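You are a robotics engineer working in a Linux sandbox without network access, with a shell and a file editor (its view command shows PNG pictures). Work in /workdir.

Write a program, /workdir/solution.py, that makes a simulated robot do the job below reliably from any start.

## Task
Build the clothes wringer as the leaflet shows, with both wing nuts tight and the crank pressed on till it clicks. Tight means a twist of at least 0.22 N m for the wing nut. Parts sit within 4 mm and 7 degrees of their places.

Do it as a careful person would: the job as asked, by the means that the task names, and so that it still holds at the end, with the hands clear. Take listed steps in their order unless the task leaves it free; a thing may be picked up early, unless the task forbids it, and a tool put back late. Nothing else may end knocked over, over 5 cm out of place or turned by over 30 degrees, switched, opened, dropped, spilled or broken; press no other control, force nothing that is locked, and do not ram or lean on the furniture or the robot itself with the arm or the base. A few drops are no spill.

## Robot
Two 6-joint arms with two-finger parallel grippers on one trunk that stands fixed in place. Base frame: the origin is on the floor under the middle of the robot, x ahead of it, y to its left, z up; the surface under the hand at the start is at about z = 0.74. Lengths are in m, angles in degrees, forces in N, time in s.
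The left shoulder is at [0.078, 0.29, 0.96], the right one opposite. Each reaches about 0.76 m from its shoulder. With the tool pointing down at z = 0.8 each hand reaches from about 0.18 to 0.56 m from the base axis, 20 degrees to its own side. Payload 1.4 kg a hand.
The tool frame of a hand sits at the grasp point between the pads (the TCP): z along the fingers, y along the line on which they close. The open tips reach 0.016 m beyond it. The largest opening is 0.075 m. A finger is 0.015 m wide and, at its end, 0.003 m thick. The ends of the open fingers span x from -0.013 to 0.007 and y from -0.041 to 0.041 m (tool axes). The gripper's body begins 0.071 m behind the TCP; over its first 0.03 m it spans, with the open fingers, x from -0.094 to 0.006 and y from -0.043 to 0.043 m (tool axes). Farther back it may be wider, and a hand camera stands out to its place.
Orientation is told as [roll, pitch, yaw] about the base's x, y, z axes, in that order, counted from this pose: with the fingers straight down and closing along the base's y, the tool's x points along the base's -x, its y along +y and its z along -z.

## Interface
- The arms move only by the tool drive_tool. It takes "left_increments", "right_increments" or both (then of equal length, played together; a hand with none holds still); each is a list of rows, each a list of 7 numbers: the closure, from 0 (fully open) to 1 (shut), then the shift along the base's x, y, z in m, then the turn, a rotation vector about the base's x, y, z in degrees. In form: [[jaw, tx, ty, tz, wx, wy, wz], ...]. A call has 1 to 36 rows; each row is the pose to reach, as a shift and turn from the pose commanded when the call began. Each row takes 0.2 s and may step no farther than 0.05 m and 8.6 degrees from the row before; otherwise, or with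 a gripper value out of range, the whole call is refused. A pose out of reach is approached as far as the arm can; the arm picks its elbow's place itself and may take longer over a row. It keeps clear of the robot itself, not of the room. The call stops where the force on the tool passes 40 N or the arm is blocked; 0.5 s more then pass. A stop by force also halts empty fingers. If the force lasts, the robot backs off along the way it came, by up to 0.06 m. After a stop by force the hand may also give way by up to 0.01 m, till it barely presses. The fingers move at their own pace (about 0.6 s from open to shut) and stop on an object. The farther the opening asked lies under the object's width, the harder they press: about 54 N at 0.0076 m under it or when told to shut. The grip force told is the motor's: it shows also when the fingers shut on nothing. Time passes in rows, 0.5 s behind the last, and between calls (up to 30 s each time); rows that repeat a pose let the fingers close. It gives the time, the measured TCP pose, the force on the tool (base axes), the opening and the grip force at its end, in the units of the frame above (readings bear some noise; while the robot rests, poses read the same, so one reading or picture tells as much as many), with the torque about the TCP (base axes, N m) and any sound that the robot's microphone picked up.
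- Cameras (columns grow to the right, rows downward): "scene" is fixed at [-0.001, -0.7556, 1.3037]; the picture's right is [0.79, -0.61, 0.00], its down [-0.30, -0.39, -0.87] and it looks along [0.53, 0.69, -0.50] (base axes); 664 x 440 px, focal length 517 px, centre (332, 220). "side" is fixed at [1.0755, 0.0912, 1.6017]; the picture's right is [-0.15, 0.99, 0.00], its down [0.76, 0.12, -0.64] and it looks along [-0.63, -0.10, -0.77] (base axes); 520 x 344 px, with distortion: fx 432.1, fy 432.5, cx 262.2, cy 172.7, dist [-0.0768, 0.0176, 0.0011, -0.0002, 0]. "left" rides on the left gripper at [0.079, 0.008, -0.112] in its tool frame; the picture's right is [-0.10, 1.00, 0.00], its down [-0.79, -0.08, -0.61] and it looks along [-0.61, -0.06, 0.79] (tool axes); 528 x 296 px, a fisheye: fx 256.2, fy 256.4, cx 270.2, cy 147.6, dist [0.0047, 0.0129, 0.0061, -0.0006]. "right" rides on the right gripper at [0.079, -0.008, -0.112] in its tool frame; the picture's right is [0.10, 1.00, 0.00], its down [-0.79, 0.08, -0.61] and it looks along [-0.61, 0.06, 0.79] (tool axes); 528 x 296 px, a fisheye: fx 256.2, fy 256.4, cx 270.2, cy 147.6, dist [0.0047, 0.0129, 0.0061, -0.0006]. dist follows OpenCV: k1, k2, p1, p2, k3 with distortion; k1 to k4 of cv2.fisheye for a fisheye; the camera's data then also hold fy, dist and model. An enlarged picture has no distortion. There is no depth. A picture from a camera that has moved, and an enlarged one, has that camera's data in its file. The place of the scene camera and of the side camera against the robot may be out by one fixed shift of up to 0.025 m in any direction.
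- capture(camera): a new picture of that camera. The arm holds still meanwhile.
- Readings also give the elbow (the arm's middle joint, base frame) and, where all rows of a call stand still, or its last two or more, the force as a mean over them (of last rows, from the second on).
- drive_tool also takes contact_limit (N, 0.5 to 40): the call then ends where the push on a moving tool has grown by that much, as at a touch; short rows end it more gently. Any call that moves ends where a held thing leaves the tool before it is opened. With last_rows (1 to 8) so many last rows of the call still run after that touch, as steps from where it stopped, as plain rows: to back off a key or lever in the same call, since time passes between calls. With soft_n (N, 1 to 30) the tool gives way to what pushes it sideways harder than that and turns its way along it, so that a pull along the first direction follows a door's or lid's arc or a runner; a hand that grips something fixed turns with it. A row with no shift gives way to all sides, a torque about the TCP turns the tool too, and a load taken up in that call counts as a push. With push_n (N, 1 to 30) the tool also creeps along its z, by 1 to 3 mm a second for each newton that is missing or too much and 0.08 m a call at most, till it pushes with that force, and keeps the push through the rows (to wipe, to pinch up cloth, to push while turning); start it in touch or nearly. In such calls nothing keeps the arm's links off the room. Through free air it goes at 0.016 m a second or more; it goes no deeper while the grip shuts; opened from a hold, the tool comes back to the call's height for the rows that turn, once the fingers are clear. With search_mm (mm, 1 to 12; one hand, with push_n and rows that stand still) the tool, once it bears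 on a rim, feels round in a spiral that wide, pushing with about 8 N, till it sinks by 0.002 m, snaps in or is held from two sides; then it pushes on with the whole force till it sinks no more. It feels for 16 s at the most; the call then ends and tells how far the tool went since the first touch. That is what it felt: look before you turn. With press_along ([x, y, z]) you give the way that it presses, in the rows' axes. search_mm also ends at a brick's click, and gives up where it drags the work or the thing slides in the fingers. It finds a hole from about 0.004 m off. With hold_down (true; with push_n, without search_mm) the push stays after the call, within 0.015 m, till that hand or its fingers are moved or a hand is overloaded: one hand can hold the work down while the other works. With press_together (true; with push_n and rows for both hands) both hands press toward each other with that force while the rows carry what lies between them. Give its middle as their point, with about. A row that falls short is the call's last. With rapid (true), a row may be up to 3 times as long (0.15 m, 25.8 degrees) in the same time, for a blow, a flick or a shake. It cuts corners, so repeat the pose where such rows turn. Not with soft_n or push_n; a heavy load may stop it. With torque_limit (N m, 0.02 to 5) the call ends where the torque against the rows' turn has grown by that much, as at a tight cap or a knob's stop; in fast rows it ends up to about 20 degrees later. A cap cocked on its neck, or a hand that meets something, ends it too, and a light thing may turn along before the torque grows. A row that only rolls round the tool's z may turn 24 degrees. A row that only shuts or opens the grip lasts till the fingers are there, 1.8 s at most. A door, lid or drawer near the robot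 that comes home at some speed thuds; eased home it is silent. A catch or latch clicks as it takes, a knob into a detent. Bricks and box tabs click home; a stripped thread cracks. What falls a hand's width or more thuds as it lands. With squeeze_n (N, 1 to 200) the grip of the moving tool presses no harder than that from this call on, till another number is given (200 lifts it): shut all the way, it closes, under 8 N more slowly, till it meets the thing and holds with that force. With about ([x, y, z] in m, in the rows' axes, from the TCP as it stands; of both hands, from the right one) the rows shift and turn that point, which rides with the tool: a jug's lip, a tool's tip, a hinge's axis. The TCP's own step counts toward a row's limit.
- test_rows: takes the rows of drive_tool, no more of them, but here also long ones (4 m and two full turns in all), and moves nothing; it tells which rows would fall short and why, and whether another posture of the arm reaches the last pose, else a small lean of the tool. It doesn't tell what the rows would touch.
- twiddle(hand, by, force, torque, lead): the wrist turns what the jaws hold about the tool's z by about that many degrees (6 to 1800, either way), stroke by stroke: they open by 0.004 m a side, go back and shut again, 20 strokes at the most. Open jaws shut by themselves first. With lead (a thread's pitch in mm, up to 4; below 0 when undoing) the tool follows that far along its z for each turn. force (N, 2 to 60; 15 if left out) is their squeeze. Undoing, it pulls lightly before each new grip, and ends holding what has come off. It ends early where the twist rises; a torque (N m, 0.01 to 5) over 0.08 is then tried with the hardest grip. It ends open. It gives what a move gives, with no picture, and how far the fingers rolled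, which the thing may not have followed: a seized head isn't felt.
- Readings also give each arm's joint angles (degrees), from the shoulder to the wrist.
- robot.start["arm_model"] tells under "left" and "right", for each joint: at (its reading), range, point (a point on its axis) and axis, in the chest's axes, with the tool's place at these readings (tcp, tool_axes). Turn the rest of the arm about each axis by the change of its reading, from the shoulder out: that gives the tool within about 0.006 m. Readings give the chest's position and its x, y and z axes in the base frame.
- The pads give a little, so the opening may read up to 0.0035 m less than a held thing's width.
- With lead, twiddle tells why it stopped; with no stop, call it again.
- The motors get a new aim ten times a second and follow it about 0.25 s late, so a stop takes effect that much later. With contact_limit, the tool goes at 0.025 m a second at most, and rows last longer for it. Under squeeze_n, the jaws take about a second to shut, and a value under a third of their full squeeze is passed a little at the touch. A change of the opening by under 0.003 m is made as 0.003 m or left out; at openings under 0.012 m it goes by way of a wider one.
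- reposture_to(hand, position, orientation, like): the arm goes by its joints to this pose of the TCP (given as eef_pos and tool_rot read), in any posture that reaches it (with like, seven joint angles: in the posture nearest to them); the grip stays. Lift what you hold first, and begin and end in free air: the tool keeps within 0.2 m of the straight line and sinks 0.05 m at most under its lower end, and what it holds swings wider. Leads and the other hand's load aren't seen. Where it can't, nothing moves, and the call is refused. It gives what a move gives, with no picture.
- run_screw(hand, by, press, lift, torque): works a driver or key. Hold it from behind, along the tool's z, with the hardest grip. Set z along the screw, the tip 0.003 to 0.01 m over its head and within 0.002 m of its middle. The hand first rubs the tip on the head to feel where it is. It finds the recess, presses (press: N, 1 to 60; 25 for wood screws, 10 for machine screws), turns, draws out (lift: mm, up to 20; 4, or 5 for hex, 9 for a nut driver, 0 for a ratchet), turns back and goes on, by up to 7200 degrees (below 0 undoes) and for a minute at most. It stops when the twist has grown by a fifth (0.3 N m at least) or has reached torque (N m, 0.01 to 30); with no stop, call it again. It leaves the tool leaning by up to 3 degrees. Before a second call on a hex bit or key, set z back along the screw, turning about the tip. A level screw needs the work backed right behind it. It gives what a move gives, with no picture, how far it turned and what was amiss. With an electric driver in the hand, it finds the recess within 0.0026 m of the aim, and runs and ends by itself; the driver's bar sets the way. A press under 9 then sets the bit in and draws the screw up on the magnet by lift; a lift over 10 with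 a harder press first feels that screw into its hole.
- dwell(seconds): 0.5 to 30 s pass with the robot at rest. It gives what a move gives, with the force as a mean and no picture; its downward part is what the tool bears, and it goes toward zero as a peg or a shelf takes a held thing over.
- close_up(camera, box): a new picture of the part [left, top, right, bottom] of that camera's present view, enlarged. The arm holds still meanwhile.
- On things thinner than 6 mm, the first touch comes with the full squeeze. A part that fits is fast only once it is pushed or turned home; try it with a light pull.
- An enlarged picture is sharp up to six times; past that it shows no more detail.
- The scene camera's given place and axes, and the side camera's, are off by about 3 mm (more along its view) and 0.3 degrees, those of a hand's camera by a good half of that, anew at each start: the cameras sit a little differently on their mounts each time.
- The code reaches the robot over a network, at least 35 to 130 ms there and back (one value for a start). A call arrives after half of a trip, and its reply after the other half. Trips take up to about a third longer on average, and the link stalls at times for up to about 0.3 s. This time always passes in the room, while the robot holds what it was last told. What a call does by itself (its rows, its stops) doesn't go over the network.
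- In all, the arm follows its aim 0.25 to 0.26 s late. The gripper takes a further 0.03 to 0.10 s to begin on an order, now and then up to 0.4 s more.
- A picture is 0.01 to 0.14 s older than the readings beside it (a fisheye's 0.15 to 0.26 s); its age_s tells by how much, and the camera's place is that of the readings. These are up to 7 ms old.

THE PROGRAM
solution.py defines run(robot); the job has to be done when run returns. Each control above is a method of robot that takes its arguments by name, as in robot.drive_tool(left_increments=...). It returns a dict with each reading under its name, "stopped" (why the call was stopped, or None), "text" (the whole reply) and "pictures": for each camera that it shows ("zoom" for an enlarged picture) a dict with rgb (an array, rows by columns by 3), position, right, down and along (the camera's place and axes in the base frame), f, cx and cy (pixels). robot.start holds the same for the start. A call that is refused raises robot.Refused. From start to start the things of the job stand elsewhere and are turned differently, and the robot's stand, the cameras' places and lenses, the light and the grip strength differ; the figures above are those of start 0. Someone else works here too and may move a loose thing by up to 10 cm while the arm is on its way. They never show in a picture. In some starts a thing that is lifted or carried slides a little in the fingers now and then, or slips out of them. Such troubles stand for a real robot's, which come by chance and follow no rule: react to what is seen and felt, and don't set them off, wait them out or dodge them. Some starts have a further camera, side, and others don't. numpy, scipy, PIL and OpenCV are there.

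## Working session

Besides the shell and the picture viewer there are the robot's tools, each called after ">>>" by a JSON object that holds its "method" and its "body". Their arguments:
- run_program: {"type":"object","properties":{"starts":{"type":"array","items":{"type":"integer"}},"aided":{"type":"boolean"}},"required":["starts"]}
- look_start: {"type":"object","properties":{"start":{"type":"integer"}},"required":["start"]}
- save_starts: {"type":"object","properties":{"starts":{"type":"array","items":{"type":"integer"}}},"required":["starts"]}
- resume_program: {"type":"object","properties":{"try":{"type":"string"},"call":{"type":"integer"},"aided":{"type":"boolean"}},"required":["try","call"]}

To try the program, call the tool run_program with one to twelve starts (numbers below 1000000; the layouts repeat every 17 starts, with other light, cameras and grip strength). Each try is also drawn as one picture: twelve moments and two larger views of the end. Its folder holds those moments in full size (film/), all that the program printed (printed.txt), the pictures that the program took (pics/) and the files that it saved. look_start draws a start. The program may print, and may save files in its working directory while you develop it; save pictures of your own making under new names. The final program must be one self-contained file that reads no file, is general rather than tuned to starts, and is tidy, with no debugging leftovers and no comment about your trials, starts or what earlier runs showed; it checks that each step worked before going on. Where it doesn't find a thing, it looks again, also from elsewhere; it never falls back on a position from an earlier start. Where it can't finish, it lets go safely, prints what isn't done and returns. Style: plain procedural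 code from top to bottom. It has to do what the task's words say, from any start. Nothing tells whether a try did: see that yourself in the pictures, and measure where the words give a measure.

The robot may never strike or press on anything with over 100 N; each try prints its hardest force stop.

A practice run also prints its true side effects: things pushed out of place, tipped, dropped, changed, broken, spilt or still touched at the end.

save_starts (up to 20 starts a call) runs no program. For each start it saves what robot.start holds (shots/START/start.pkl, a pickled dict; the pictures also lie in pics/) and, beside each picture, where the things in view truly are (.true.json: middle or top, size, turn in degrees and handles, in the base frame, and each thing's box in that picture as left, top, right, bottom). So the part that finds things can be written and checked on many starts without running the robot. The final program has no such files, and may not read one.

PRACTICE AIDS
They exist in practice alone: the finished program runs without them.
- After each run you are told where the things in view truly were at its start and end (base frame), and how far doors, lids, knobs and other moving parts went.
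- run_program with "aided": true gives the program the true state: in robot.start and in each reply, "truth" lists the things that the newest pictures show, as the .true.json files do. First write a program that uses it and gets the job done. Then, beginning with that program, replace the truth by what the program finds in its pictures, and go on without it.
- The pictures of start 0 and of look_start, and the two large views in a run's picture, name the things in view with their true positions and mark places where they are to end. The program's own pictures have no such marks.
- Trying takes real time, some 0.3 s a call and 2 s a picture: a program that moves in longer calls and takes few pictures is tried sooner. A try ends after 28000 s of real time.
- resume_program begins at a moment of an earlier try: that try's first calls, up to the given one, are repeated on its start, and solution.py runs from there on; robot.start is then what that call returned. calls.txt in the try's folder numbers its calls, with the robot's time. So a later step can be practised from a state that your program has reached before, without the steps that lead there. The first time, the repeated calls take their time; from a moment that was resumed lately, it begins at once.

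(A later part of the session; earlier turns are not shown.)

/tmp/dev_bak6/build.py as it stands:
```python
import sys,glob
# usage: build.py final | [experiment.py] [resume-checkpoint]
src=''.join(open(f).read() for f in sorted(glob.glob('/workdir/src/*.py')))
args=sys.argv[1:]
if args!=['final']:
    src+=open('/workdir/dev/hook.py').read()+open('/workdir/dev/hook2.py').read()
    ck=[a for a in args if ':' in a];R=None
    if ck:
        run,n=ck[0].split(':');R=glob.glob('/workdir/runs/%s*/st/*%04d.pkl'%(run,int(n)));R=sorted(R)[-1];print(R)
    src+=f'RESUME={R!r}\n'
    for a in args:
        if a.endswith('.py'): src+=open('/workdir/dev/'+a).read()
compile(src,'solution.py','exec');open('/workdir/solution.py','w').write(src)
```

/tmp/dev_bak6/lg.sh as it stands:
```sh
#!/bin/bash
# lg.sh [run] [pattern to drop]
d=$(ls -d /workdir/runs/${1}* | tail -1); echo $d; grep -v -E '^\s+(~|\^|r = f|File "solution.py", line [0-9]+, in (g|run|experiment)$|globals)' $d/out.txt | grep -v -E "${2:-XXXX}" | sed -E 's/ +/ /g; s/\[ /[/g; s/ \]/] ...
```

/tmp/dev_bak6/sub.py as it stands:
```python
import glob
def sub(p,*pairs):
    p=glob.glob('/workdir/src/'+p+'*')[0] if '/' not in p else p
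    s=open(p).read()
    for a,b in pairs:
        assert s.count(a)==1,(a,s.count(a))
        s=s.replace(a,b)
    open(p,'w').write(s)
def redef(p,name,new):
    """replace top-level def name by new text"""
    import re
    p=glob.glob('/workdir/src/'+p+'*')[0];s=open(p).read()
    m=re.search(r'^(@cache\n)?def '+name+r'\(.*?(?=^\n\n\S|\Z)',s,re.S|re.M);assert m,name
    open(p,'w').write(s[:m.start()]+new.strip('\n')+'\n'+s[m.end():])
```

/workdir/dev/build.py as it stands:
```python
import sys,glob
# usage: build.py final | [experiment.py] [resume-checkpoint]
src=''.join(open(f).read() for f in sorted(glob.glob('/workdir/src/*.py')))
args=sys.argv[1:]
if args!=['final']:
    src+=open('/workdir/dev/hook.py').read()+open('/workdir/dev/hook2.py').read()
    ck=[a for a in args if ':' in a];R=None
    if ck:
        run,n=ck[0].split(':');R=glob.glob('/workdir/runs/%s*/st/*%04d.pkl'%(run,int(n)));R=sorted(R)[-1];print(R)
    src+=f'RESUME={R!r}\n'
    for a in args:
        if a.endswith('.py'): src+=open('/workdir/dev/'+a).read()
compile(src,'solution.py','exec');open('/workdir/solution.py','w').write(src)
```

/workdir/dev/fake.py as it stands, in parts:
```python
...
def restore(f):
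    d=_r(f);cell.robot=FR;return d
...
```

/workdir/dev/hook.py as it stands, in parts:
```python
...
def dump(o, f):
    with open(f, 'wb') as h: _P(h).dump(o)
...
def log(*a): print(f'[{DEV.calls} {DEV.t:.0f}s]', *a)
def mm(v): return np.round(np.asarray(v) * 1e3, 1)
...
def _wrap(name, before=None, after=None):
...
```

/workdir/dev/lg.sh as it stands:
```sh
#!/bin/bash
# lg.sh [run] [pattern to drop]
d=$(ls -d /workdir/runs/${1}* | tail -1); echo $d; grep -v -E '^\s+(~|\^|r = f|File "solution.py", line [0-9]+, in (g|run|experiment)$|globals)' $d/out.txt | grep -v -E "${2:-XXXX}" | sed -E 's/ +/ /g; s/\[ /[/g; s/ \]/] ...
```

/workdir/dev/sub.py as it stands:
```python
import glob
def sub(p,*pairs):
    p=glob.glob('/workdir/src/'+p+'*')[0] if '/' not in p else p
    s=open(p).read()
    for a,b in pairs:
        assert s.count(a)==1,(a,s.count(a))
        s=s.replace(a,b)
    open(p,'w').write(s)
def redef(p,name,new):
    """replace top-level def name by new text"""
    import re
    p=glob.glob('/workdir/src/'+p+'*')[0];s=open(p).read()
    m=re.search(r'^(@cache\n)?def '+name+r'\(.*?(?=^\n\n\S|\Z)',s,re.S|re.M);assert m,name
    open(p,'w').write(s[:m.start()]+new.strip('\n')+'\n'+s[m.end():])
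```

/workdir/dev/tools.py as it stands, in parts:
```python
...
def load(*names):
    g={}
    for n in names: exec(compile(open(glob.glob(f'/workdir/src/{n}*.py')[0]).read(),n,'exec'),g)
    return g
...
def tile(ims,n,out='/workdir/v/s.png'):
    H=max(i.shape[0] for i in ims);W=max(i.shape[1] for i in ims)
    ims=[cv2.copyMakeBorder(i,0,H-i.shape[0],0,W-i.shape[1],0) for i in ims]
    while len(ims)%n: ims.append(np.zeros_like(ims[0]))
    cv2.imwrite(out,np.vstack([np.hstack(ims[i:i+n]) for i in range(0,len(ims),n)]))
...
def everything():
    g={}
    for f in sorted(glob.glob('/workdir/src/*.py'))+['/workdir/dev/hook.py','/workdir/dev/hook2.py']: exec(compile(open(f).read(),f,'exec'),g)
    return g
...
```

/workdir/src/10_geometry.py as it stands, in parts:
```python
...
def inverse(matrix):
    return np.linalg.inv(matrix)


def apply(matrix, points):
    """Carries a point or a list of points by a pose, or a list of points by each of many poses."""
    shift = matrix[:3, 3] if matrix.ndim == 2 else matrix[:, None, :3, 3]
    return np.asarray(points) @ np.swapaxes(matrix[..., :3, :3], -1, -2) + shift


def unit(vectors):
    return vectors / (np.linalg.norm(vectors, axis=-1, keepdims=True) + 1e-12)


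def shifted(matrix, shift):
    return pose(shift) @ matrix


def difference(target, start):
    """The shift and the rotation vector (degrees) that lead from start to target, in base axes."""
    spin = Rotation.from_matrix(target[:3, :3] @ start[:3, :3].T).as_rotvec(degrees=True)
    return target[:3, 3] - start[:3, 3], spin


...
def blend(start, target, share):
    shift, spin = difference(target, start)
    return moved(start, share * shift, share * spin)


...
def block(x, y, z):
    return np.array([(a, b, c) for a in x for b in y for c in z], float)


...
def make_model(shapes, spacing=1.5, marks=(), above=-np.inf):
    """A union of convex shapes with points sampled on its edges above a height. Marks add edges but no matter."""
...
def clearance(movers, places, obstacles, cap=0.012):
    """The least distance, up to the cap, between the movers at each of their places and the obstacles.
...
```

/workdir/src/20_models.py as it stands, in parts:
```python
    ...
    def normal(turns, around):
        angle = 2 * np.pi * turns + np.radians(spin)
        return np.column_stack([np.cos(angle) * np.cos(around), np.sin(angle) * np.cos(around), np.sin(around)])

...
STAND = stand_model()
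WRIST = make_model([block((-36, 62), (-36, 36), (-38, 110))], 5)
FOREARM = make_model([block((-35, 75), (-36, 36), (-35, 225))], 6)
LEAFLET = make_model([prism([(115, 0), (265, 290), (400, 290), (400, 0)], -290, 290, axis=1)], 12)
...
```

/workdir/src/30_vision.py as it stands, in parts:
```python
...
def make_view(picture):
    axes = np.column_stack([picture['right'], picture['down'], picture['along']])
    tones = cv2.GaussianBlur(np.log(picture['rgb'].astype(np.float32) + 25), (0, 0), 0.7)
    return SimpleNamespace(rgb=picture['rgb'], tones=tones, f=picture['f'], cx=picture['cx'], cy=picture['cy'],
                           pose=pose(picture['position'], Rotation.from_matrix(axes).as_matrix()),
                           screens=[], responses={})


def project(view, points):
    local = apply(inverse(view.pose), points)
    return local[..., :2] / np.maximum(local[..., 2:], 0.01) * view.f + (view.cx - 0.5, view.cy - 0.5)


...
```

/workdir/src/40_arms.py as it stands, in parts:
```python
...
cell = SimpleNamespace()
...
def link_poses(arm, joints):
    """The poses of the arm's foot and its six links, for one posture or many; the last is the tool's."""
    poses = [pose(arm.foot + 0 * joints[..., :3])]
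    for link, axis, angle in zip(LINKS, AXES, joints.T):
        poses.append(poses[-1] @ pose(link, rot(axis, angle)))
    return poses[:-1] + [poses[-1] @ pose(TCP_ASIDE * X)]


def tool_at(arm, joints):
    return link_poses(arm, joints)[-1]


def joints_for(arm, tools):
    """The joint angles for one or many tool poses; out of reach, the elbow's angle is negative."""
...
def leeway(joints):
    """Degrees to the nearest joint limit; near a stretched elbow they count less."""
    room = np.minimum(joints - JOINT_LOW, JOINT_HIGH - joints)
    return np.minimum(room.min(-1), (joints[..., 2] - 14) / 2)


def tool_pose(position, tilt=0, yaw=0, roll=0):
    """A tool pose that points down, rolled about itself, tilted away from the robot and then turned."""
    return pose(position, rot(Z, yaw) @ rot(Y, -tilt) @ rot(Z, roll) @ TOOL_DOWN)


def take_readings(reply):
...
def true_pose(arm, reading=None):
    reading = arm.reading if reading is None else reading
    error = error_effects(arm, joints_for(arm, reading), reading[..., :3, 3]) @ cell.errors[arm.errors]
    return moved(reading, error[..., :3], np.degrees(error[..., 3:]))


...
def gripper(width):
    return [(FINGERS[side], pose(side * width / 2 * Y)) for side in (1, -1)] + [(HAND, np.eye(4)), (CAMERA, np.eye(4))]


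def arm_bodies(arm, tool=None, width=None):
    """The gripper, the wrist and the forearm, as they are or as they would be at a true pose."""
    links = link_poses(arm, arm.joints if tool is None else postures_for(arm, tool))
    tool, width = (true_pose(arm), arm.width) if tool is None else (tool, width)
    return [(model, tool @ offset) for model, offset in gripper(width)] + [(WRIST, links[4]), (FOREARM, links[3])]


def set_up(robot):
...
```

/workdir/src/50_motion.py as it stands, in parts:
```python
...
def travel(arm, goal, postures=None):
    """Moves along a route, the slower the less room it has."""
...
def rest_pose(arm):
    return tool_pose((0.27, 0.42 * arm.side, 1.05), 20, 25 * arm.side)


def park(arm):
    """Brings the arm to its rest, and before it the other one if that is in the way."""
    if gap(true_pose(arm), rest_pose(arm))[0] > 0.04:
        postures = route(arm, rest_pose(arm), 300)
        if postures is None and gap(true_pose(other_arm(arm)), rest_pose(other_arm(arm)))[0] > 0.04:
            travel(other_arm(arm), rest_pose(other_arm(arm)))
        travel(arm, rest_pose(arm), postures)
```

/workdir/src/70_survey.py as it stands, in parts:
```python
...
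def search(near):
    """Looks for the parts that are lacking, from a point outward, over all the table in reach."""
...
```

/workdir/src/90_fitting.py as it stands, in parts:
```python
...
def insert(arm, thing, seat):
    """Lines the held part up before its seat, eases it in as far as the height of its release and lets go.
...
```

```bash
cd /workdir; cat > dev/x7.py <<'E'
def experiment(robot):
    restore('/workdir/runs/038_start2/st/ck0035.pkl');cell.robot=robot;take_readings(robot.start)
    for a in cell.arms: a.command=a.sent=a.reading
    L,R=cell.arms
    rng=np.random.default_rng(0);data=[]
    def row(T,arm): return [0,*np.concatenate(difference(T,arm.sent)).tolist()]
    def sample(arm,lo,hi):
        while True:
            T=tool_pose(rng.uniform(lo,hi),rng.uniform(0,95),-arm.side*rng.uniform(-30,100),rng.uniform(-120,120))
            if leeway(joints_for(arm,T))>8: return T
    def bodies(arm,T):
        links=link_poses(arm,joints_for(arm,T));return [(m,T@o) for m,o in gripper(.075)]+[(WRIST,links[4]),(FOREARM,links[3])]
    t=time.time()
    while len(data)<500 and time.time()-t<420:
        stand=len(data)%3==2
        if stand:
            A=rest_pose(L);B=sample(R,(.12,-.45,.78),(.45,.1,.95));way=unit(np.array([1,0,rng.uniform(0,1.5)]))
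            c=clearance(bodies(R,B),np.eye(4)[None],[(STAND,np.eye(4))],.05)[0]
            if not -.05<c<-.02: continue
        else:
            A=sample(L,(.35,-.1,.85),(.6,.2,1.05));B=sample(R,A[:3,3]-(.2,.2,.05),A[:3,3]+(.05,.05,.2));way=unit(rng.normal(size=3)*.6+(0,-1,.3))
            c=clearance(bodies(R,B),np.eye(4)[None],bodies(L,A),.05)[0]
            if not -.03<c<0: continue
        path=shifted(B,np.outer(np.linspace(.15,0,31),way))
        if leeway(joints_for(R,path)).min()<5: continue
        Ls=[L.sent,blend(L.sent,A,.5),A,A,A]+[A]*31;Rs=[rest_pose(R)]*3+[blend(rest_pose(R),path[0],.5),path[0]]+list(path)
        try: r=robot.test_rows(left_increments=[row(T,L) for T in Ls],right_increments=[row(T,R) for T in Rs])['text']
        except robot.Refused as e: r='REFUSED '+str(e)
        data.append((stand,A,np.array(Rs),r))
    pickle.dump(data,open('data.pkl','wb'));log(len(data))
    park(R)
    travel(L,true_pose(L,tool_at(L,np.array([-34,34,90,-12,43,-104.]))))
    _wrap('take_readings',lambda r:print([l for l in r['text'].split('\n') if not l.startswith(('left_','right_','chest'))]))
    try: travel(R,true_pose(R,tool_at(R,np.array([31,30,36,73,7,103.]))))
    except RuntimeError as e: log(e)
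    up=[[0,0,0,z,0,0,0] for z in (.02,.04,.06,.08,.04,0,-.01,-.02)]
    print(robot.test_rows(left_increments=up)['text']);z0=L.reading[2,3]
    take_readings(robot.drive_tool(left_increments=up));log(L.reading[2,3]-z0)
    take_readings(robot.drive_tool(left_increments=[[0,0,0,-.02,0,0,0]]*3));log(L.reading[2,3]-z0)
E
python3 dev/build.py x7.py
```

```text
(no output)
```

>>> {"method": "run_program", "body": {"starts": [2]}}

```text
start 2: the program ran to its end; ended at 101 s after 508 calls; force stops 0; side effects: none; picture: runs/040_start2/film.png
truly, at the start (base frame, m): wringer frame middle [0.605, 0.06, 0.843], turned -90.0 degrees; drip pan middle [0.605, -0.177, 0.759], turned 0.0 degrees; bottom bearing middle [0.486, 0.042, 0.758], turned 123.0 degrees; tall bearing middle [0.492, 0.174, 0.77], turned 5.0 degrees; pinned bearing middle [0.383, -0.029, 0.764], turned 163.0 degrees; coil spring middle [0.385, 0.031, 0.763], turned 145.0 degrees; feed board middle [0.545, 0.435, 0.761], turned 0.0 degrees; bottom bearing middle [0.367, 0.08, 0.755], turned -157.0 degrees; tall bearing middle [0.473, -0.086, 0.77], turned -90.0 degrees; pinned bearing middle [0.473, -0.028, 0.764], turned -90.0 degrees; coil spring middle [0.427, 0.026, 0.763], turned 105.0 degrees; feed board middle [0.545, -0.368, 0.761], turned 0.0 degrees; grey roller middle [0.543, 0.276, 0.77], turned -90.0 degrees; cream roller middle [0.545, 0.356, 0.77], turned -90.0 degrees; red bridge middle [0.545, -0.285, 0.762], turned 0.0 degrees; wing nut middle [0.421, 0.163, 0.756], turned 138.0 degrees
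truly, at the end (base frame, m): wringer frame middle [0.605, 0.06, 0.843], turned -90.0 degrees; drip pan middle [0.605, -0.177, 0.759], turned 0.0 degrees; bottom bearing middle [0.486, 0.042, 0.758], turned 123.0 degrees; tall bearing middle [0.492, 0.174, 0.77], turned 5.0 degrees; pinned bearing middle [0.383, -0.029, 0.764], turned 163.0 degrees; coil spring middle [0.385, 0.031, 0.763], turned 145.0 degrees; feed board middle [0.545, 0.435, 0.761], turned 0.0 degrees; bottom bearing middle [0.367, 0.08, 0.755], turned -157.0 degrees; tall bearing middle [0.473, -0.086, 0.77], turned -90.0 degrees; pinned bearing middle [0.473, -0.028, 0.764], turned -90.0 degrees; coil spring middle [0.427, 0.026, 0.763], turned 105.0 degrees; feed board middle [0.545, -0.368, 0.761], turned 0.0 degrees; grey roller middle [0.543, 0.276, 0.77], turned -90.0 degrees; cream roller middle [0.545, 0.356, 0.77], turned -90.0 degrees; red bridge middle [0.545, -0.285, 0.762], turned 0.0 degrees; wing nut middle [0.421, 0.163, 0.756], turned 138.0 degrees
```

```bash
cd /workdir; dev/lg.sh "" | cut -c1-900; python3 - <<'E'
import pickle,glob,re,collections
d=pickle.load(open(sorted(glob.glob('/workdir/runs/*/data.pkl'))[-1],'rb'))
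c=collections.Counter(re.sub(r'(N, )+','',re.sub(r'-?[0-9.]+','N',x[3]))[:330] for x in d)
for k,v in c.most_common(8): print(v,k)
print(d[0][3]);print(d[1][3])
E
```

```text
/workdir/runs/040_start2
[500 0s] 500
['time_s: 96.5', 'right hand out of reach, approached as far as the arm can: row 16 (row 16: the arm would meet the other arm; short by 0.033 m and 4.0 degrees)', "right joints allow a turn about the tool's z of: [20.0, -30.0]"]
['time_s: 97.4', "right joints allow a turn about the tool's z of: [20.0, -40.0]"]
[505 97s] the right arm fell short of its goal
every row is in reach
['time_s: 99.8', "left joints allow a turn about the tool's z of: [70.0, -10.0]"]
[507 100s] -0.019400000000000084
['time_s: 101.0', "left joints allow a turn about the tool's z of: [70.0, -10.0]"]
[508 101s] -0.042200000000000015
[508 101s] END wall 167 cpu 8
203 right hand would fall short: row N (row N: the arm would meet the other arm; short by N m and N degrees; another posture of the arm reaches the last pose)
132 every row is in reach
119 right hand would fall short: row N (row N: the arm would meet the robot's body; short by N m and N degrees; no clear posture reaches the last pose from here)
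40 right hand would fall short: row N (row N: the arm would meet the robot's body; short by N m and N degrees; no clear posture reaches the last pose from here; it does with the tool turned by [N] degrees about the base axes)
2 right hand would fall short: row N (row N: joint N at its end (N is at the shoulder); short by N m and N degrees; another posture of the arm reaches the last pose)
2 right hand would fall short: row N (row N: joint N at its end (N is at the shoulder); short by N m and N degrees; no clear posture reaches the last pose from here)
2 right hand would fall short: row N (row N: the arm would meet the robot's body; short by N m and N degrees; another posture of the arm reaches the last pose)
right hand would fall short: row 27, 28, 29, 30, 31, 32, 33, 34, 35, 36 (row 27: the arm would meet the other arm; short by 0.006 m and 0.0 degrees; another posture of the arm reaches the last pose)
right hand would fall short: row 5, 6, 7, 8, 9, 10, 11, 12, 13, 14, 15, 16, 17, 18, 19, 20, 21, 22, 23, 24, 25, 26, 27, 28, 29, 30, 31, 32, 33, 34, 35, 36 (row 5: the arm would meet the other arm; short by 0.045 m and 13.0 degrees; another posture of the arm reaches the last pose)
```

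```bash
cd /workdir
cat > /tmp/c.py <<'E'
import sys,glob,re;sys.path.insert(0,'/workdir/dev')
from tools import *
g=everything();globals().update(g)
restore('/workdir/runs/038_start2/st/ck0035.pkl');L,R=cell.arms
d=pickle.load(open('/workdir/runs/040_start2/data.pkl','rb'))
names='F1 F2 hand cam wrist fore'.split()
def bodies(arm,T):
    links=link_poses(arm,joints_for(arm,T));return [(m,T@o) for m,o in gripper(.075)]+[(WRIST,links[4]),(FOREARM,links[3])]
pos=[];neg=[];spos=[];sneg=[]
for stand,A,Rs,t in d:
    m=re.search(r'\(row (\d+): the arm would meet (the other|the robot)[^;]*; short by ([\d.]+)',t)
    if m and int(m[1])>6 and float(m[3])<.012:
        k=int(m[1])-1
        (pos if m[2]=='the other' else spos).append((A,Rs[k]))
        (neg if m[2]=='the other' else sneg).extend((A,Rs[j]) for j in range(k-1,4,-3))
    elif 'every row' in t: (sneg if stand else neg).extend((A,Rs[j]) for j in range(35,20,-4))
print(len(pos),len(neg),len(spos),len(sneg))
pickle.dump((pos,neg,spos,sneg),open('/tmp/pn.pkl','wb'))
import collections
res=collections.defaultdict(list)
for A,B in pos:
    a,b=bodies(L,A),bodies(R,B);C=np.array([[clearance([x],np.eye(4)[None],[y],.1)[0] for y in b] for x in a]);i,j=np.unravel_index(C.argmin(),C.shape)
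    res[tuple(sorted((names[i][:1+(i>1)*4],names[j][:1+(j>1)*4])))].append(round(C.min()*1e3))
for k,v in res.items(): print(k,sorted(v))
res=collections.defaultdict(list)
for A,B in spos:
    C=np.array([clearance([y],np.eye(4)[None],[(STAND,np.eye(4))],.1)[0] for y in bodies(R,B)]);res[names[C.argmin()]].append(round(C.min()*1e3))
for k,v in res.items(): print(k,sorted(v))
E
python3 /tmp/c.py
```

```text
162 1527 156 1120
('F', 'hand') [-24, -22, -20, -19, -18, -15, -14, -14, -14, -11, -11, -11, -11, -11, -11, -11, -11, -11, -11, -11, -11, -10, -8, -8, -8, -7, -5, -5, -4, -4, -1, -1, 1, 2, 3, 8, 8, 11, 15, 26, 38, 52]
('F', 'wrist') [-20, -19, -18, -18, -17, -16, -16, -15, -14, -14, -14, -14, -13, -12, -12, -11, -11, -10, -10, -8, -8, -8, -8, -7, -7, -6, -6, -6, -5, -4, -4, -3, -3, -2, -1, 0, 1, 1, 3, 3, 5, 5, 6, 7, 8, 11, 11, 13, 13, 13, 17, 19, 21, 23, 25, 27, 28, 29, 45, 53]
('cam', 'hand') [-26, -19, -19, -18, -16, -11, -11, -10, 0, 17, 23]
('hand', 'wrist') [-29, -17, 9, 15]
('cam', 'fore') [-8]
('F', 'fore') [-35, -30, -19, -5, -1, 1, 15, 23]
('F', 'F') [-6, -5, -5, -1, -1, 1, 5, 6, 9, 11, 15]
('hand', 'hand') [-19, -11, -11, -11]
('cam', 'wrist') [-21, -19, -18, -16, -16, -12, -9, -3, -2, 4]
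('fore', 'hand') [-3]
('F', 'cam') [-7, -6, -6, -4, 0, 1, 3, 5, 6]
('wrist', 'wrist') [2]
cam [-34, -33, -30, -27, -26, -25, -24, -23, -21, -21, -21, -21, -21, -19, -19, -17, -16, -16, -16, -15, -14, -14, -14, -14, -14, -13, -12, -11, -10, -10, -10, -10, -9, -9, -9, -8, -8, -7, -7, -6, -5, -5, -5, -3, -1, 1, 2, 3, 4]
F1 [-18, -14, -13, -11, -11, -11, -11, -10, -10, -10, -10, -10, -10, -10, -10, -10, -10, -10, -9, -9, -9, -9, -9, -9, -9, -9, -9, -9, -9, -9, -9, -9, -9, -8, -8, -8, -8, -8, -8, -8, -8, -8, -8, -8, -8, -8, -8, -8, -8, -8, -8, -7, -7, -7, -7, -7, -7, -7, -7, -7, -7, -7, -7, -7, -7, -7, -6, -6, -6, -6, -5, -5, -5, -4, -2]
hand [-21, -20, -14, -13, -12, -8]
F2 [-13, -10, -10, -10, -10, -10, -10, -9, -9, -8, -8, -7, -6, -1]
wrist [-43, -37, -31, -28, -25, -17, -15, -11, -1]
fore [-15, -10, -10]
```

```bash
cd /workdir; cat > /tmp/c2.py <<'E'
import sys,glob,re;sys.path.insert(0,'/workdir/dev')
from tools import *
from scipy.optimize import least_squares
g=everything();globals().update(g)
restore('/workdir/runs/038_start2/st/ck0035.pkl');L,R=cell.arms
pos,neg,spos,sneg=pickle.load(open('/tmp/pn.pkl','rb'))
def LK(S): return [np.array(link_poses(a,joints_for(a,np.array([s[k] for s in S])))) for k,a in enumerate((L,R))]
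P,N=LK(pos),LK(neg)
link=np.array([3,3,3,4,4,6,6,6,6,6,6,6,6])
x0=np.array([(0,0,80,40),(0,0,150,40),(0,0,210,40),(0,0,0,45),(0,0,70,45),(-44,0,-150,40),(-44,0,-100,45),(-44,0,-60,45),(-30,0,-25,35),(0,25,0,15),(0,-25,0,15),(70,0,-110,25),(0,0,-70,40)],float)
def dist(x,K,soft=1.5):
    x=x.reshape(-1,4);c=[np.einsum('snij,sj->nsi',k[link][:,:,:3,:3],x[:,:3])+1e3*k[link][:,:,:3,3].transpose(1,0,2) for k in K]
    D=(np.linalg.norm(c[0][:,:,None]-c[1][:,None],axis=3)-x[:,3,None]-x[:,3]).reshape(len(c[0]),-1);m=D.min(1)
    return m-soft*np.log(np.exp(-(D-m[:,None])/soft).sum(1))
def res(x,s): return np.r_[dist(x,P,s)+2,np.minimum(dist(x,N,s),0),.01*(x-x0.ravel())]
x=x0.ravel()
for s in (6,2,.5):
    x=least_squares(res,x,args=(s,),loss='soft_l1',f_scale=3,max_nfev=40).x
    d=dist(x,P,.1);print(s,np.percentile(d,[0,5,25,50,75,95,100]),np.percentile(dist(x,N,.1),[0,1,5]))
for l,r in zip(link,x.reshape(-1,4)): print(l,r.round())
E
time python3 /tmp/c2.py
```

```text
6 [-9.76 -5.72 -1.53  0.44  4.15 12.38 44.21] [-12.88  -2.68   1.48]
2 [-10.99  -6.7   -2.71  -0.79   2.58  12.14  42.33] [-11.98  -3.95   0.64]
0.5 [-11.04  -6.56  -2.84  -0.84   2.5   11.93  42.23] [-12.02  -4.08   0.43]
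3 [ -4. -34.  57.  42.]
3 [-46.  -4. 170.  45.]
3 [  2.   9. 240.  54.]
4 [-10. -17.  16.  32.]
4 [-66.  -0.  75.  36.]
6 [ -46.    1. -173.   32.]
6 [ -43.   -2. -150.   32.]
6 [-98.  34. -85.  -2.]
6 [-75.  56. -56.  14.]
6 [-8. 42. 10.  3.]
6 [-12. -44.  -4.  11.]
6 [  79.   -6. -127.   10.]
6 [  4.  55. -59.   5.]
real	1m1.871s
user	1m1.977s
sys	0m9.997s
```

```bash
cd /workdir; cat > /tmp/c3.py <<'E'
import sys,glob,re;sys.path.insert(0,'/workdir/dev')
from tools import *
from scipy.spatial import cKDTree
g=everything();globals().update(g)
restore('/workdir/runs/038_start2/st/ck0035.pkl');L,R=cell.arms
pos,neg,spos,sneg=pickle.load(open('/tmp/pn.pkl','rb'))
pos.append((tool_at(L,np.array([-34,34,90,-12,43,-104.])),tool_at(R,np.array([28.1,28.3,37.6,73.8,6.9,97.5]))))
def bodies(arm,T):
    links=link_poses(arm,joints_for(arm,T));return [(m,T@o) for m,o in gripper(.075)]+[(WRIST,links[4]),(FOREARM,links[3])]
for A,B in pos:
    a,b=bodies(L,A),bodies(R,B);c=clearance(a,np.eye(4)[None],b,.1)[0]
    if c>.012:
        pa,pb=(np.vstack([apply(p,m.outline) for m,p in x]) for x in (a,b));d,i=cKDTree(pb).query(pa);k=d.argmin()
        la,lb=link_poses(L,joints_for(L,A)),link_poses(R,joints_for(R,B))
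        print(round(c*1e3),'L',joints_for(L,A).round(),'R',joints_for(R,B).round(),'Rtcp in L4',mm(apply(inverse(la[4]),B[:3,3])).round(),'in Ltool',mm(apply(inverse(A),B[:3,3])).round(),'Ltcp in Rtool',mm(apply(inverse(B),A[:3,3])).round())
E
python3 /tmp/c3.py
```

```text
15 L [-51.  30.  82.  50.  25.  63.] R [ 33.   6.  65.  88.  19. -96.] Rtcp in L4 [-94.  -0.  52.] in Ltool [ -78.   88. -187.] Ltcp in Rtool [  3. -29. 219.]
13 L [-28.  36.  76.   9.  50.  56.] R [ 49.  20.  66.  15. -25. -79.] Rtcp in L4 [-146.   -4.   40.] in Ltool [-106.  134. -191.] Ltcp in Rtool [-70. 190. 158.]
23 L [-44.  52.  31.  53.  16.  62.] R [  8.  30.  40.  65. -15.  66.] Rtcp in L4 [-160.   -4.  239.] in Ltool [-164.  117.   -9.] Ltcp in Rtool [200. -13.  22.]
45 L [-48.  -2. 123.  12.  39.  22.] R [ 60.  -8.  95.  26. -35. -60.] Rtcp in L4 [-186.   18.  122.] in Ltool [-223.   54. -118.] Ltcp in Rtool [-72. 214. 124.]
23 L [-31.  29. 113. -47.  54. -56.] R [ 37.  20.  69.  32.  33. -61.] Rtcp in L4 [-96.  18. 146.] in Ltool [ -59. -107. -110.] Ltcp in Rtool [104.   4. 127.]
21 L [-46.  14.  93.  10.   9.  53.] R [ 68. -12.  86.  58. -43. -74.] Rtcp in L4 [-66. -62.  84.] in Ltool [-134.   15. -166.] Ltcp in Rtool [ 10.  61. 204.]
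53 L [-48.  35.  78.  35.  46.  38.] R [ 25.   4.  82.  70. -17. -26.] Rtcp in L4 [-147.  -92.  156.] in Ltool [-236.   -6. -176.] Ltcp in Rtool [-217.  172.   99.]
27 L [-31.  -4. 125.  -9.  45. -67.] R [ 59.  13.  64.  63. -12. -69.] Rtcp in L4 [-57. -52. 155.] in Ltool [  21.  -90. -146.] Ltcp in Rtool [-20. -46. 166.]
13 L [-33.  10.  89.  45.  16.  31.] R [ 48. -12.  94.  31.   4.  61.] Rtcp in L4 [  0. -78.  47.] in Ltool [ -78.  -59. -213.] Ltcp in Rtool [ -12. -115.  204.]
15 L [-37.  56.  32.  59.  18.   3.] R [ 13.  32.  46.  84.  44. -95.] Rtcp in L4 [-46. -59. 140.] in Ltool [ -94.  -74. -122.] Ltcp in Rtool [ 32. -25. 166.]
23 L [-42.  42.  46.  89.  -0.  90.] R [ 73.  -3.  86.  57. -20.  23.] Rtcp in L4 [180. -89. 107.] in Ltool [-132. -181. -133.] Ltcp in Rtool [ -21. -175.  191.]
38 L [-57.  29. 102. -38.  68.  87.] R [  40.  -18.   87.   62.   16. -100.] Rtcp in L4 [-128.   37.  106.] in Ltool [ -66.  127. -120.] Ltcp in Rtool [ 51.  21. 178.]
17 L [-31.  36.  68.  56. -32.  -5.] R [ 50.   7. 111. -32. -49. -44.] Rtcp in L4 [ -86. -112.   64.] in Ltool [-120. -107. -116.] Ltcp in Rtool [104. 158. -59.]
28 L [-24.  22.  91.  42.   4. -38.] R [ 35.  14. 105. -33.  10.  32.] Rtcp in L4 [-105.  -56.   88.] in Ltool [ -93. -109. -157.] Ltcp in Rtool [208. -40.   4.]
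26 L [-45.  39.  51.  72.  26.   1.] R [12. 20. 56. 84. 17. 31.] Rtcp in L4 [-98. -55. 152.] in Ltool [-143.  -82. -121.] Ltcp in Rtool [ 60. 108. 163.]
17 L [-69.  33.  70.  55.  61.  10.] R [ 18. -42. 126.   1. -31.  47.] Rtcp in L4 [-221.  114.   48.] in Ltool [-247.  117.  -80.] Ltcp in Rtool [268. -19. -95.]
15 L [-23.  20. 114. -37. -57.  61.] R [ 43.  25.  76.  59. -46.   3.] Rtcp in L4 [  43. -230.  227.] in Ltool [-19. -35. 110.] Ltcp in Rtool [-90.  60. -45.]
29 L [-36.   5.  91.  66.  23. -21.] R [ 32.   7.  62.  61.  56. -21.] Rtcp in L4 [-71. -66.  58.] in Ltool [ -90.  -77. -207.] Ltcp in Rtool [132. -72. 185.]
13 L [-48.  34. 109. -12.  60.  25.] R [ 30. -12. 119.  23.  20.  -8.] Rtcp in L4 [-87. -38. 120.] in Ltool [-148.  -17. -176.] Ltcp in Rtool [-30.  24. 227.]
25 L [-46.   6. 109.   6.  21. -21.] R [39.  6. 52. 85. 14. 13.] Rtcp in L4 [-93. -48. 102.] in Ltool [-112.  -84. -157.] Ltcp in Rtool [ 14. -90. 190.]
19 L [-17.  13. 114.  -0.  28. -97.] R [ 55.  21.  71.  34.   3. -74.] Rtcp in L4 [-42. -56.  96.] in Ltool [  21.  -35. -173.] Ltcp in Rtool [ 74.   2. 162.]
52 L [-47.   4. 104.  30.  34. -57.] R [ 29.  -4.  77.  45.  59. -60.] Rtcp in L4 [-136.   14.   53.] in Ltool [-137. -101. -175.] Ltcp in Rtool [202. 105.  90.]
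15 L [-27.   7. 103.  28.  17.  14.] R [55. 16. 64. 66.  6. -3.] Rtcp in L4 [ 49. -98.  96.] in Ltool [ -22. -109. -173.] Ltcp in Rtool [-82. -95. 163.]
47 L [ -34.   34.   90.  -12.   43. -104.] R [28. 28. 38. 74.  7. 98.] Rtcp in L4 [-134.    2.  109.] in Ltool [  10. -124. -140.] Ltcp in Rtool [-41. -20. 181.]
```

```bash
cd /workdir; cat > /tmp/c4.py <<'E'
import sys,glob,re;sys.path.insert(0,'/workdir/dev')
from tools import *
g=everything();globals().update(g)
st=pickle.load(open('/workdir/shots/0/start.pkl','rb'))
set_up(SimpleNamespace(start=st));ims=[]
for name in ('scene','side'):
    v=make_view(st['pictures'][name]);im=cv2.resize(v.rgb[:,:,::-1],None,fx=1.5,fy=1.5)
    for a in cell.arms:
        for k,(m,p) in enumerate(arm_bodies(a)[2:]):
            for u,w in project(v,apply(p,m.points)): cv2.circle(im,(int(u*1.5),int(w*1.5)),1,((0,255,255),(255,0,255),(0,0,255),(0,255,0))[k],-1)
        for p in link_poses(a,a.joints): u,w=project(v,p[:3,3]);cv2.circle(im,(int(u*1.5),int(w*1.5)),4,(255,255,0),-1)
    ims.append(im)
tile(ims,2)
print(st['arm_model']['right'])
E
python3 /tmp/c4.py
```

```text
{'at': [30.76, 15.11, 0.0, 85.15, 79.42, 89.63, 30.52], 'range': [[-148.0, 173.0], [-88.0, 118.0], [0.0, 0.0], [2.0, 175.0], [-88.0, 88.0], [2.0, 178.0], [-118.0, 118.0]], 'point': [[0.06, -0.3, -0.0409], [0.0772, -0.2897, 0.0], [0.0772, -0.2897, 0.0], [0.1363, -0.2546, 0.2549], [0.3527, -0.1258, 0.2703], [0.387, -0.1054, 0.1965], [0.3531, -0.1253, 0.161]], 'axis': [[0.0, 0.0, 1.0], [-0.5115, 0.8593, 0.0], [0.0, 0.0, 0.0], [-0.5115, 0.8593, 0.0], [-0.5115, 0.8593, 0.0], [-0.8593, -0.5115, -0.0055], [0.0014, 0.0083, -1.0]], 'slides': [False, False, False, False, False, False, False], 'tcp': [0.3092, -0.1244, 0.0299], 'tool_axes': [[-1.0, -0.0043, -0.0015], [-0.0043,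 1.0, 0.0083], [0.0014, 0.0083, -1.0]]}
```

View /workdir/v/s.png

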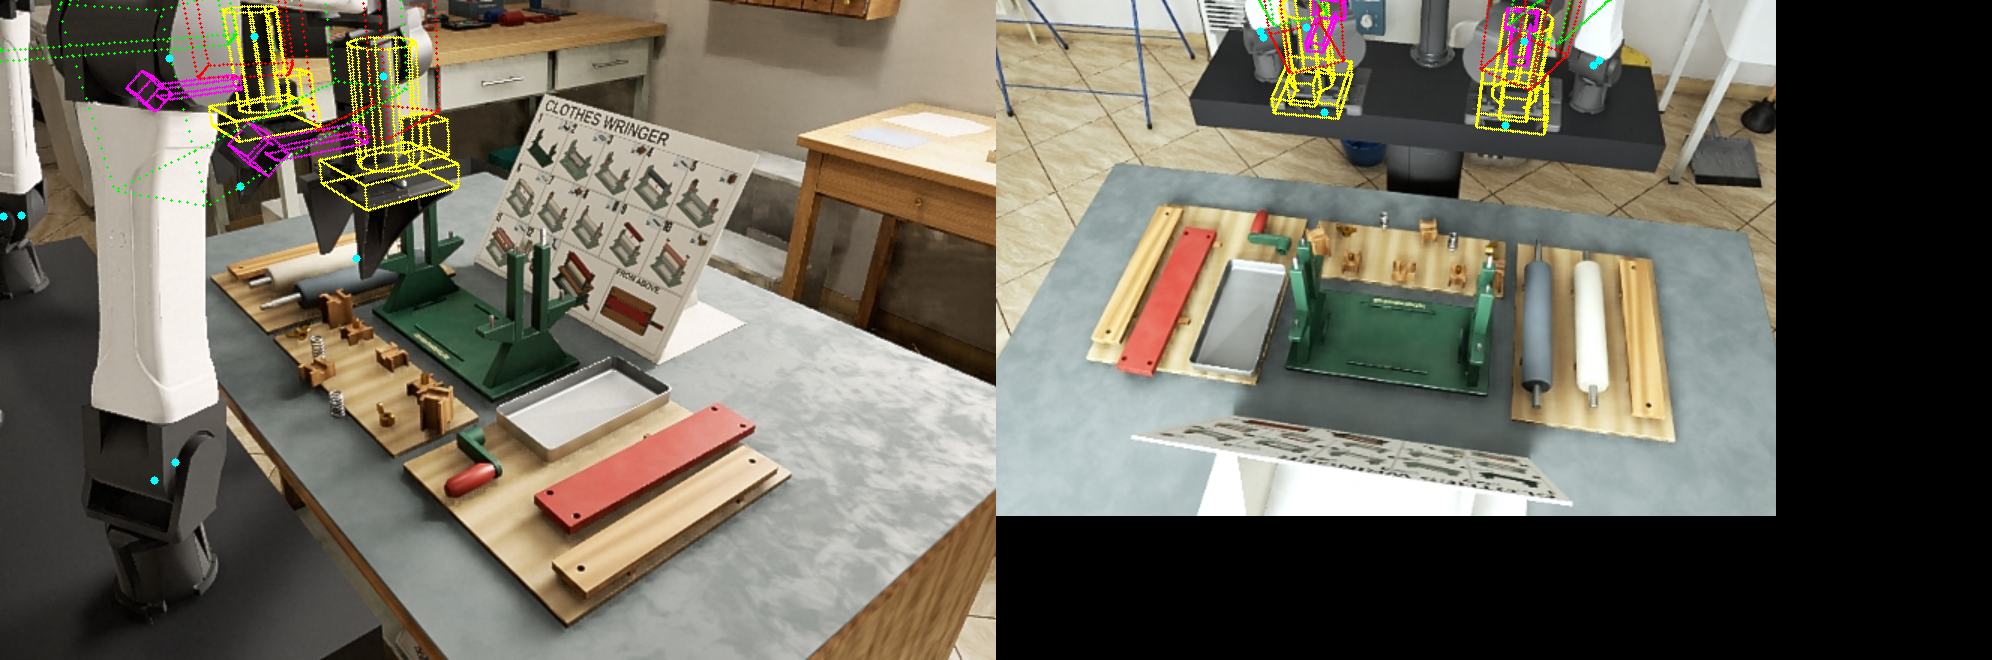

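```bash
cd /workdir; python3 - <<'E'
import sys;sys.path.insert(0,'/workdir/dev')
from sub import *
sub('20',("WRIST = make_model([block((-36, 62), (-36, 36), (-38, 110))], 5)","WRIST = make_model([block((-40, 38), (-38, 38), (-38, 110)), block((-104, -40), (-36, 36), (25, 112))], 5)"),
("FOREARM = make_model([block((-35, 75), (-36, 36), (-35, 225))], 6)","FOREARM = make_model([block((-85, 42), (-42, 42), (-35, 225))], 6)"))
E
python3 /tmp/c.py; python3 /tmp/c3.py
```

```text
162 1527 156 1120
('hand', 'wrist') [-26, -26, -21, -18, -18, -18, -17, -16, -16, -16, -16]
('F', 'hand') [-24, -22, -20, -19, -14, -14, -11, -11, -11, -11, -10, -1, 8]
('F', 'wrist') [-18, -18, -17, -15, -15, -15, -14, -14, -14, -14, -14, -14, -13, -13, -13, -13, -12, -12, -11, -11, -11, -11, -11, -10, -10, -10, -10, -10, -9, -9, -9, -9, -9, -9, -8, -8, -8, -8, -8, -8, -8, -7, -7, -7, -7, -7, -6, -6, -6, -5, -5, -5, -5, -4, -4, -2, -2, 1, 5, 11, 15]
('fore', 'wrist') [-31, -28, -27, -27, -26, -23, -19, -16, -16, -4, 11]
('wrist', 'wrist') [-31, -30, -30, -29, -28, -28, -28, -27, -27, -27, -26, -26, -25, -24, -24, -23, -23, -23, -21, -21, -20, -19, -19, -18, -17, -17, -16, -14, -13, -13, -12, -12, -11, -11, -8, -7]
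('cam', 'fore') [-17, -13]
('cam', 'wrist') [-22, -22, -20, -19, -19, -19, -16, -16, -12, -11]
('F', 'fore') [-22, -16, -11, -11, -5, 2, 4, 17]
('cam', 'hand') [-26, -19, -19, -16, -11, -11]
('fore', 'hand') [-17]
('F', 'cam') [-6]
('hand', 'hand') [-11, -11]
cam [-34, -33, -30, -27, -26, -25, -24, -23, -21, -21, -21, -21, -21, -19, -19, -17, -16, -16, -16, -15, -14, -14, -14, -14, -14, -14, -13, -12, -11, -10, -10, -10, -10, -9, -9, -9, -8, -8, -7, -7, -6, -5, -5, -5, -3, -1, 1, 2, 3, 4]
F1 [-18, -14, -13, -11, -11, -11, -11, -10, -10, -10, -10, -10, -10, -10, -10, -10, -10, -10, -10, -9, -9, -9, -9, -9, -9, -9, -9, -9, -9, -9, -9, -9, -9, -9, -8, -8, -8, -8, -8, -8, -8, -8, -8, -8, -8, -8, -8, -8, -8, -8, -8, -8, -7, -7, -7, -7, -7, -7, -7, -7, -7, -7, -7, -7, -7, -7, -7, -6, -6, -6, -6, -5, -5, -5, -4, -2, -2]
hand [-22, -21, -14, -12]
F2 [-13, -10, -10, -10, -10, -10, -10, -9, -9, -8, -8, -7, -6, -1, 1]
wrist [-39, -30, -25, -25, -20, -15, -15, -2]
fore [-24, -16]
17 L [-42.  42.  46.  89.  -0.  90.] R [ 73.  -3.  86.  57. -20.  23.] Rtcp in L4 [180. -89. 107.] in Ltool [-132. -181. -133.] Ltcp in Rtool [ -21. -175.  191.]
15 L [-31.  36.  68.  56. -32.  -5.] R [ 50.   7. 111. -32. -49. -44.] Rtcp in L4 [ -86. -112.   64.] in Ltool [-120. -107. -116.] Ltcp in Rtool [104. 158. -59.]
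```

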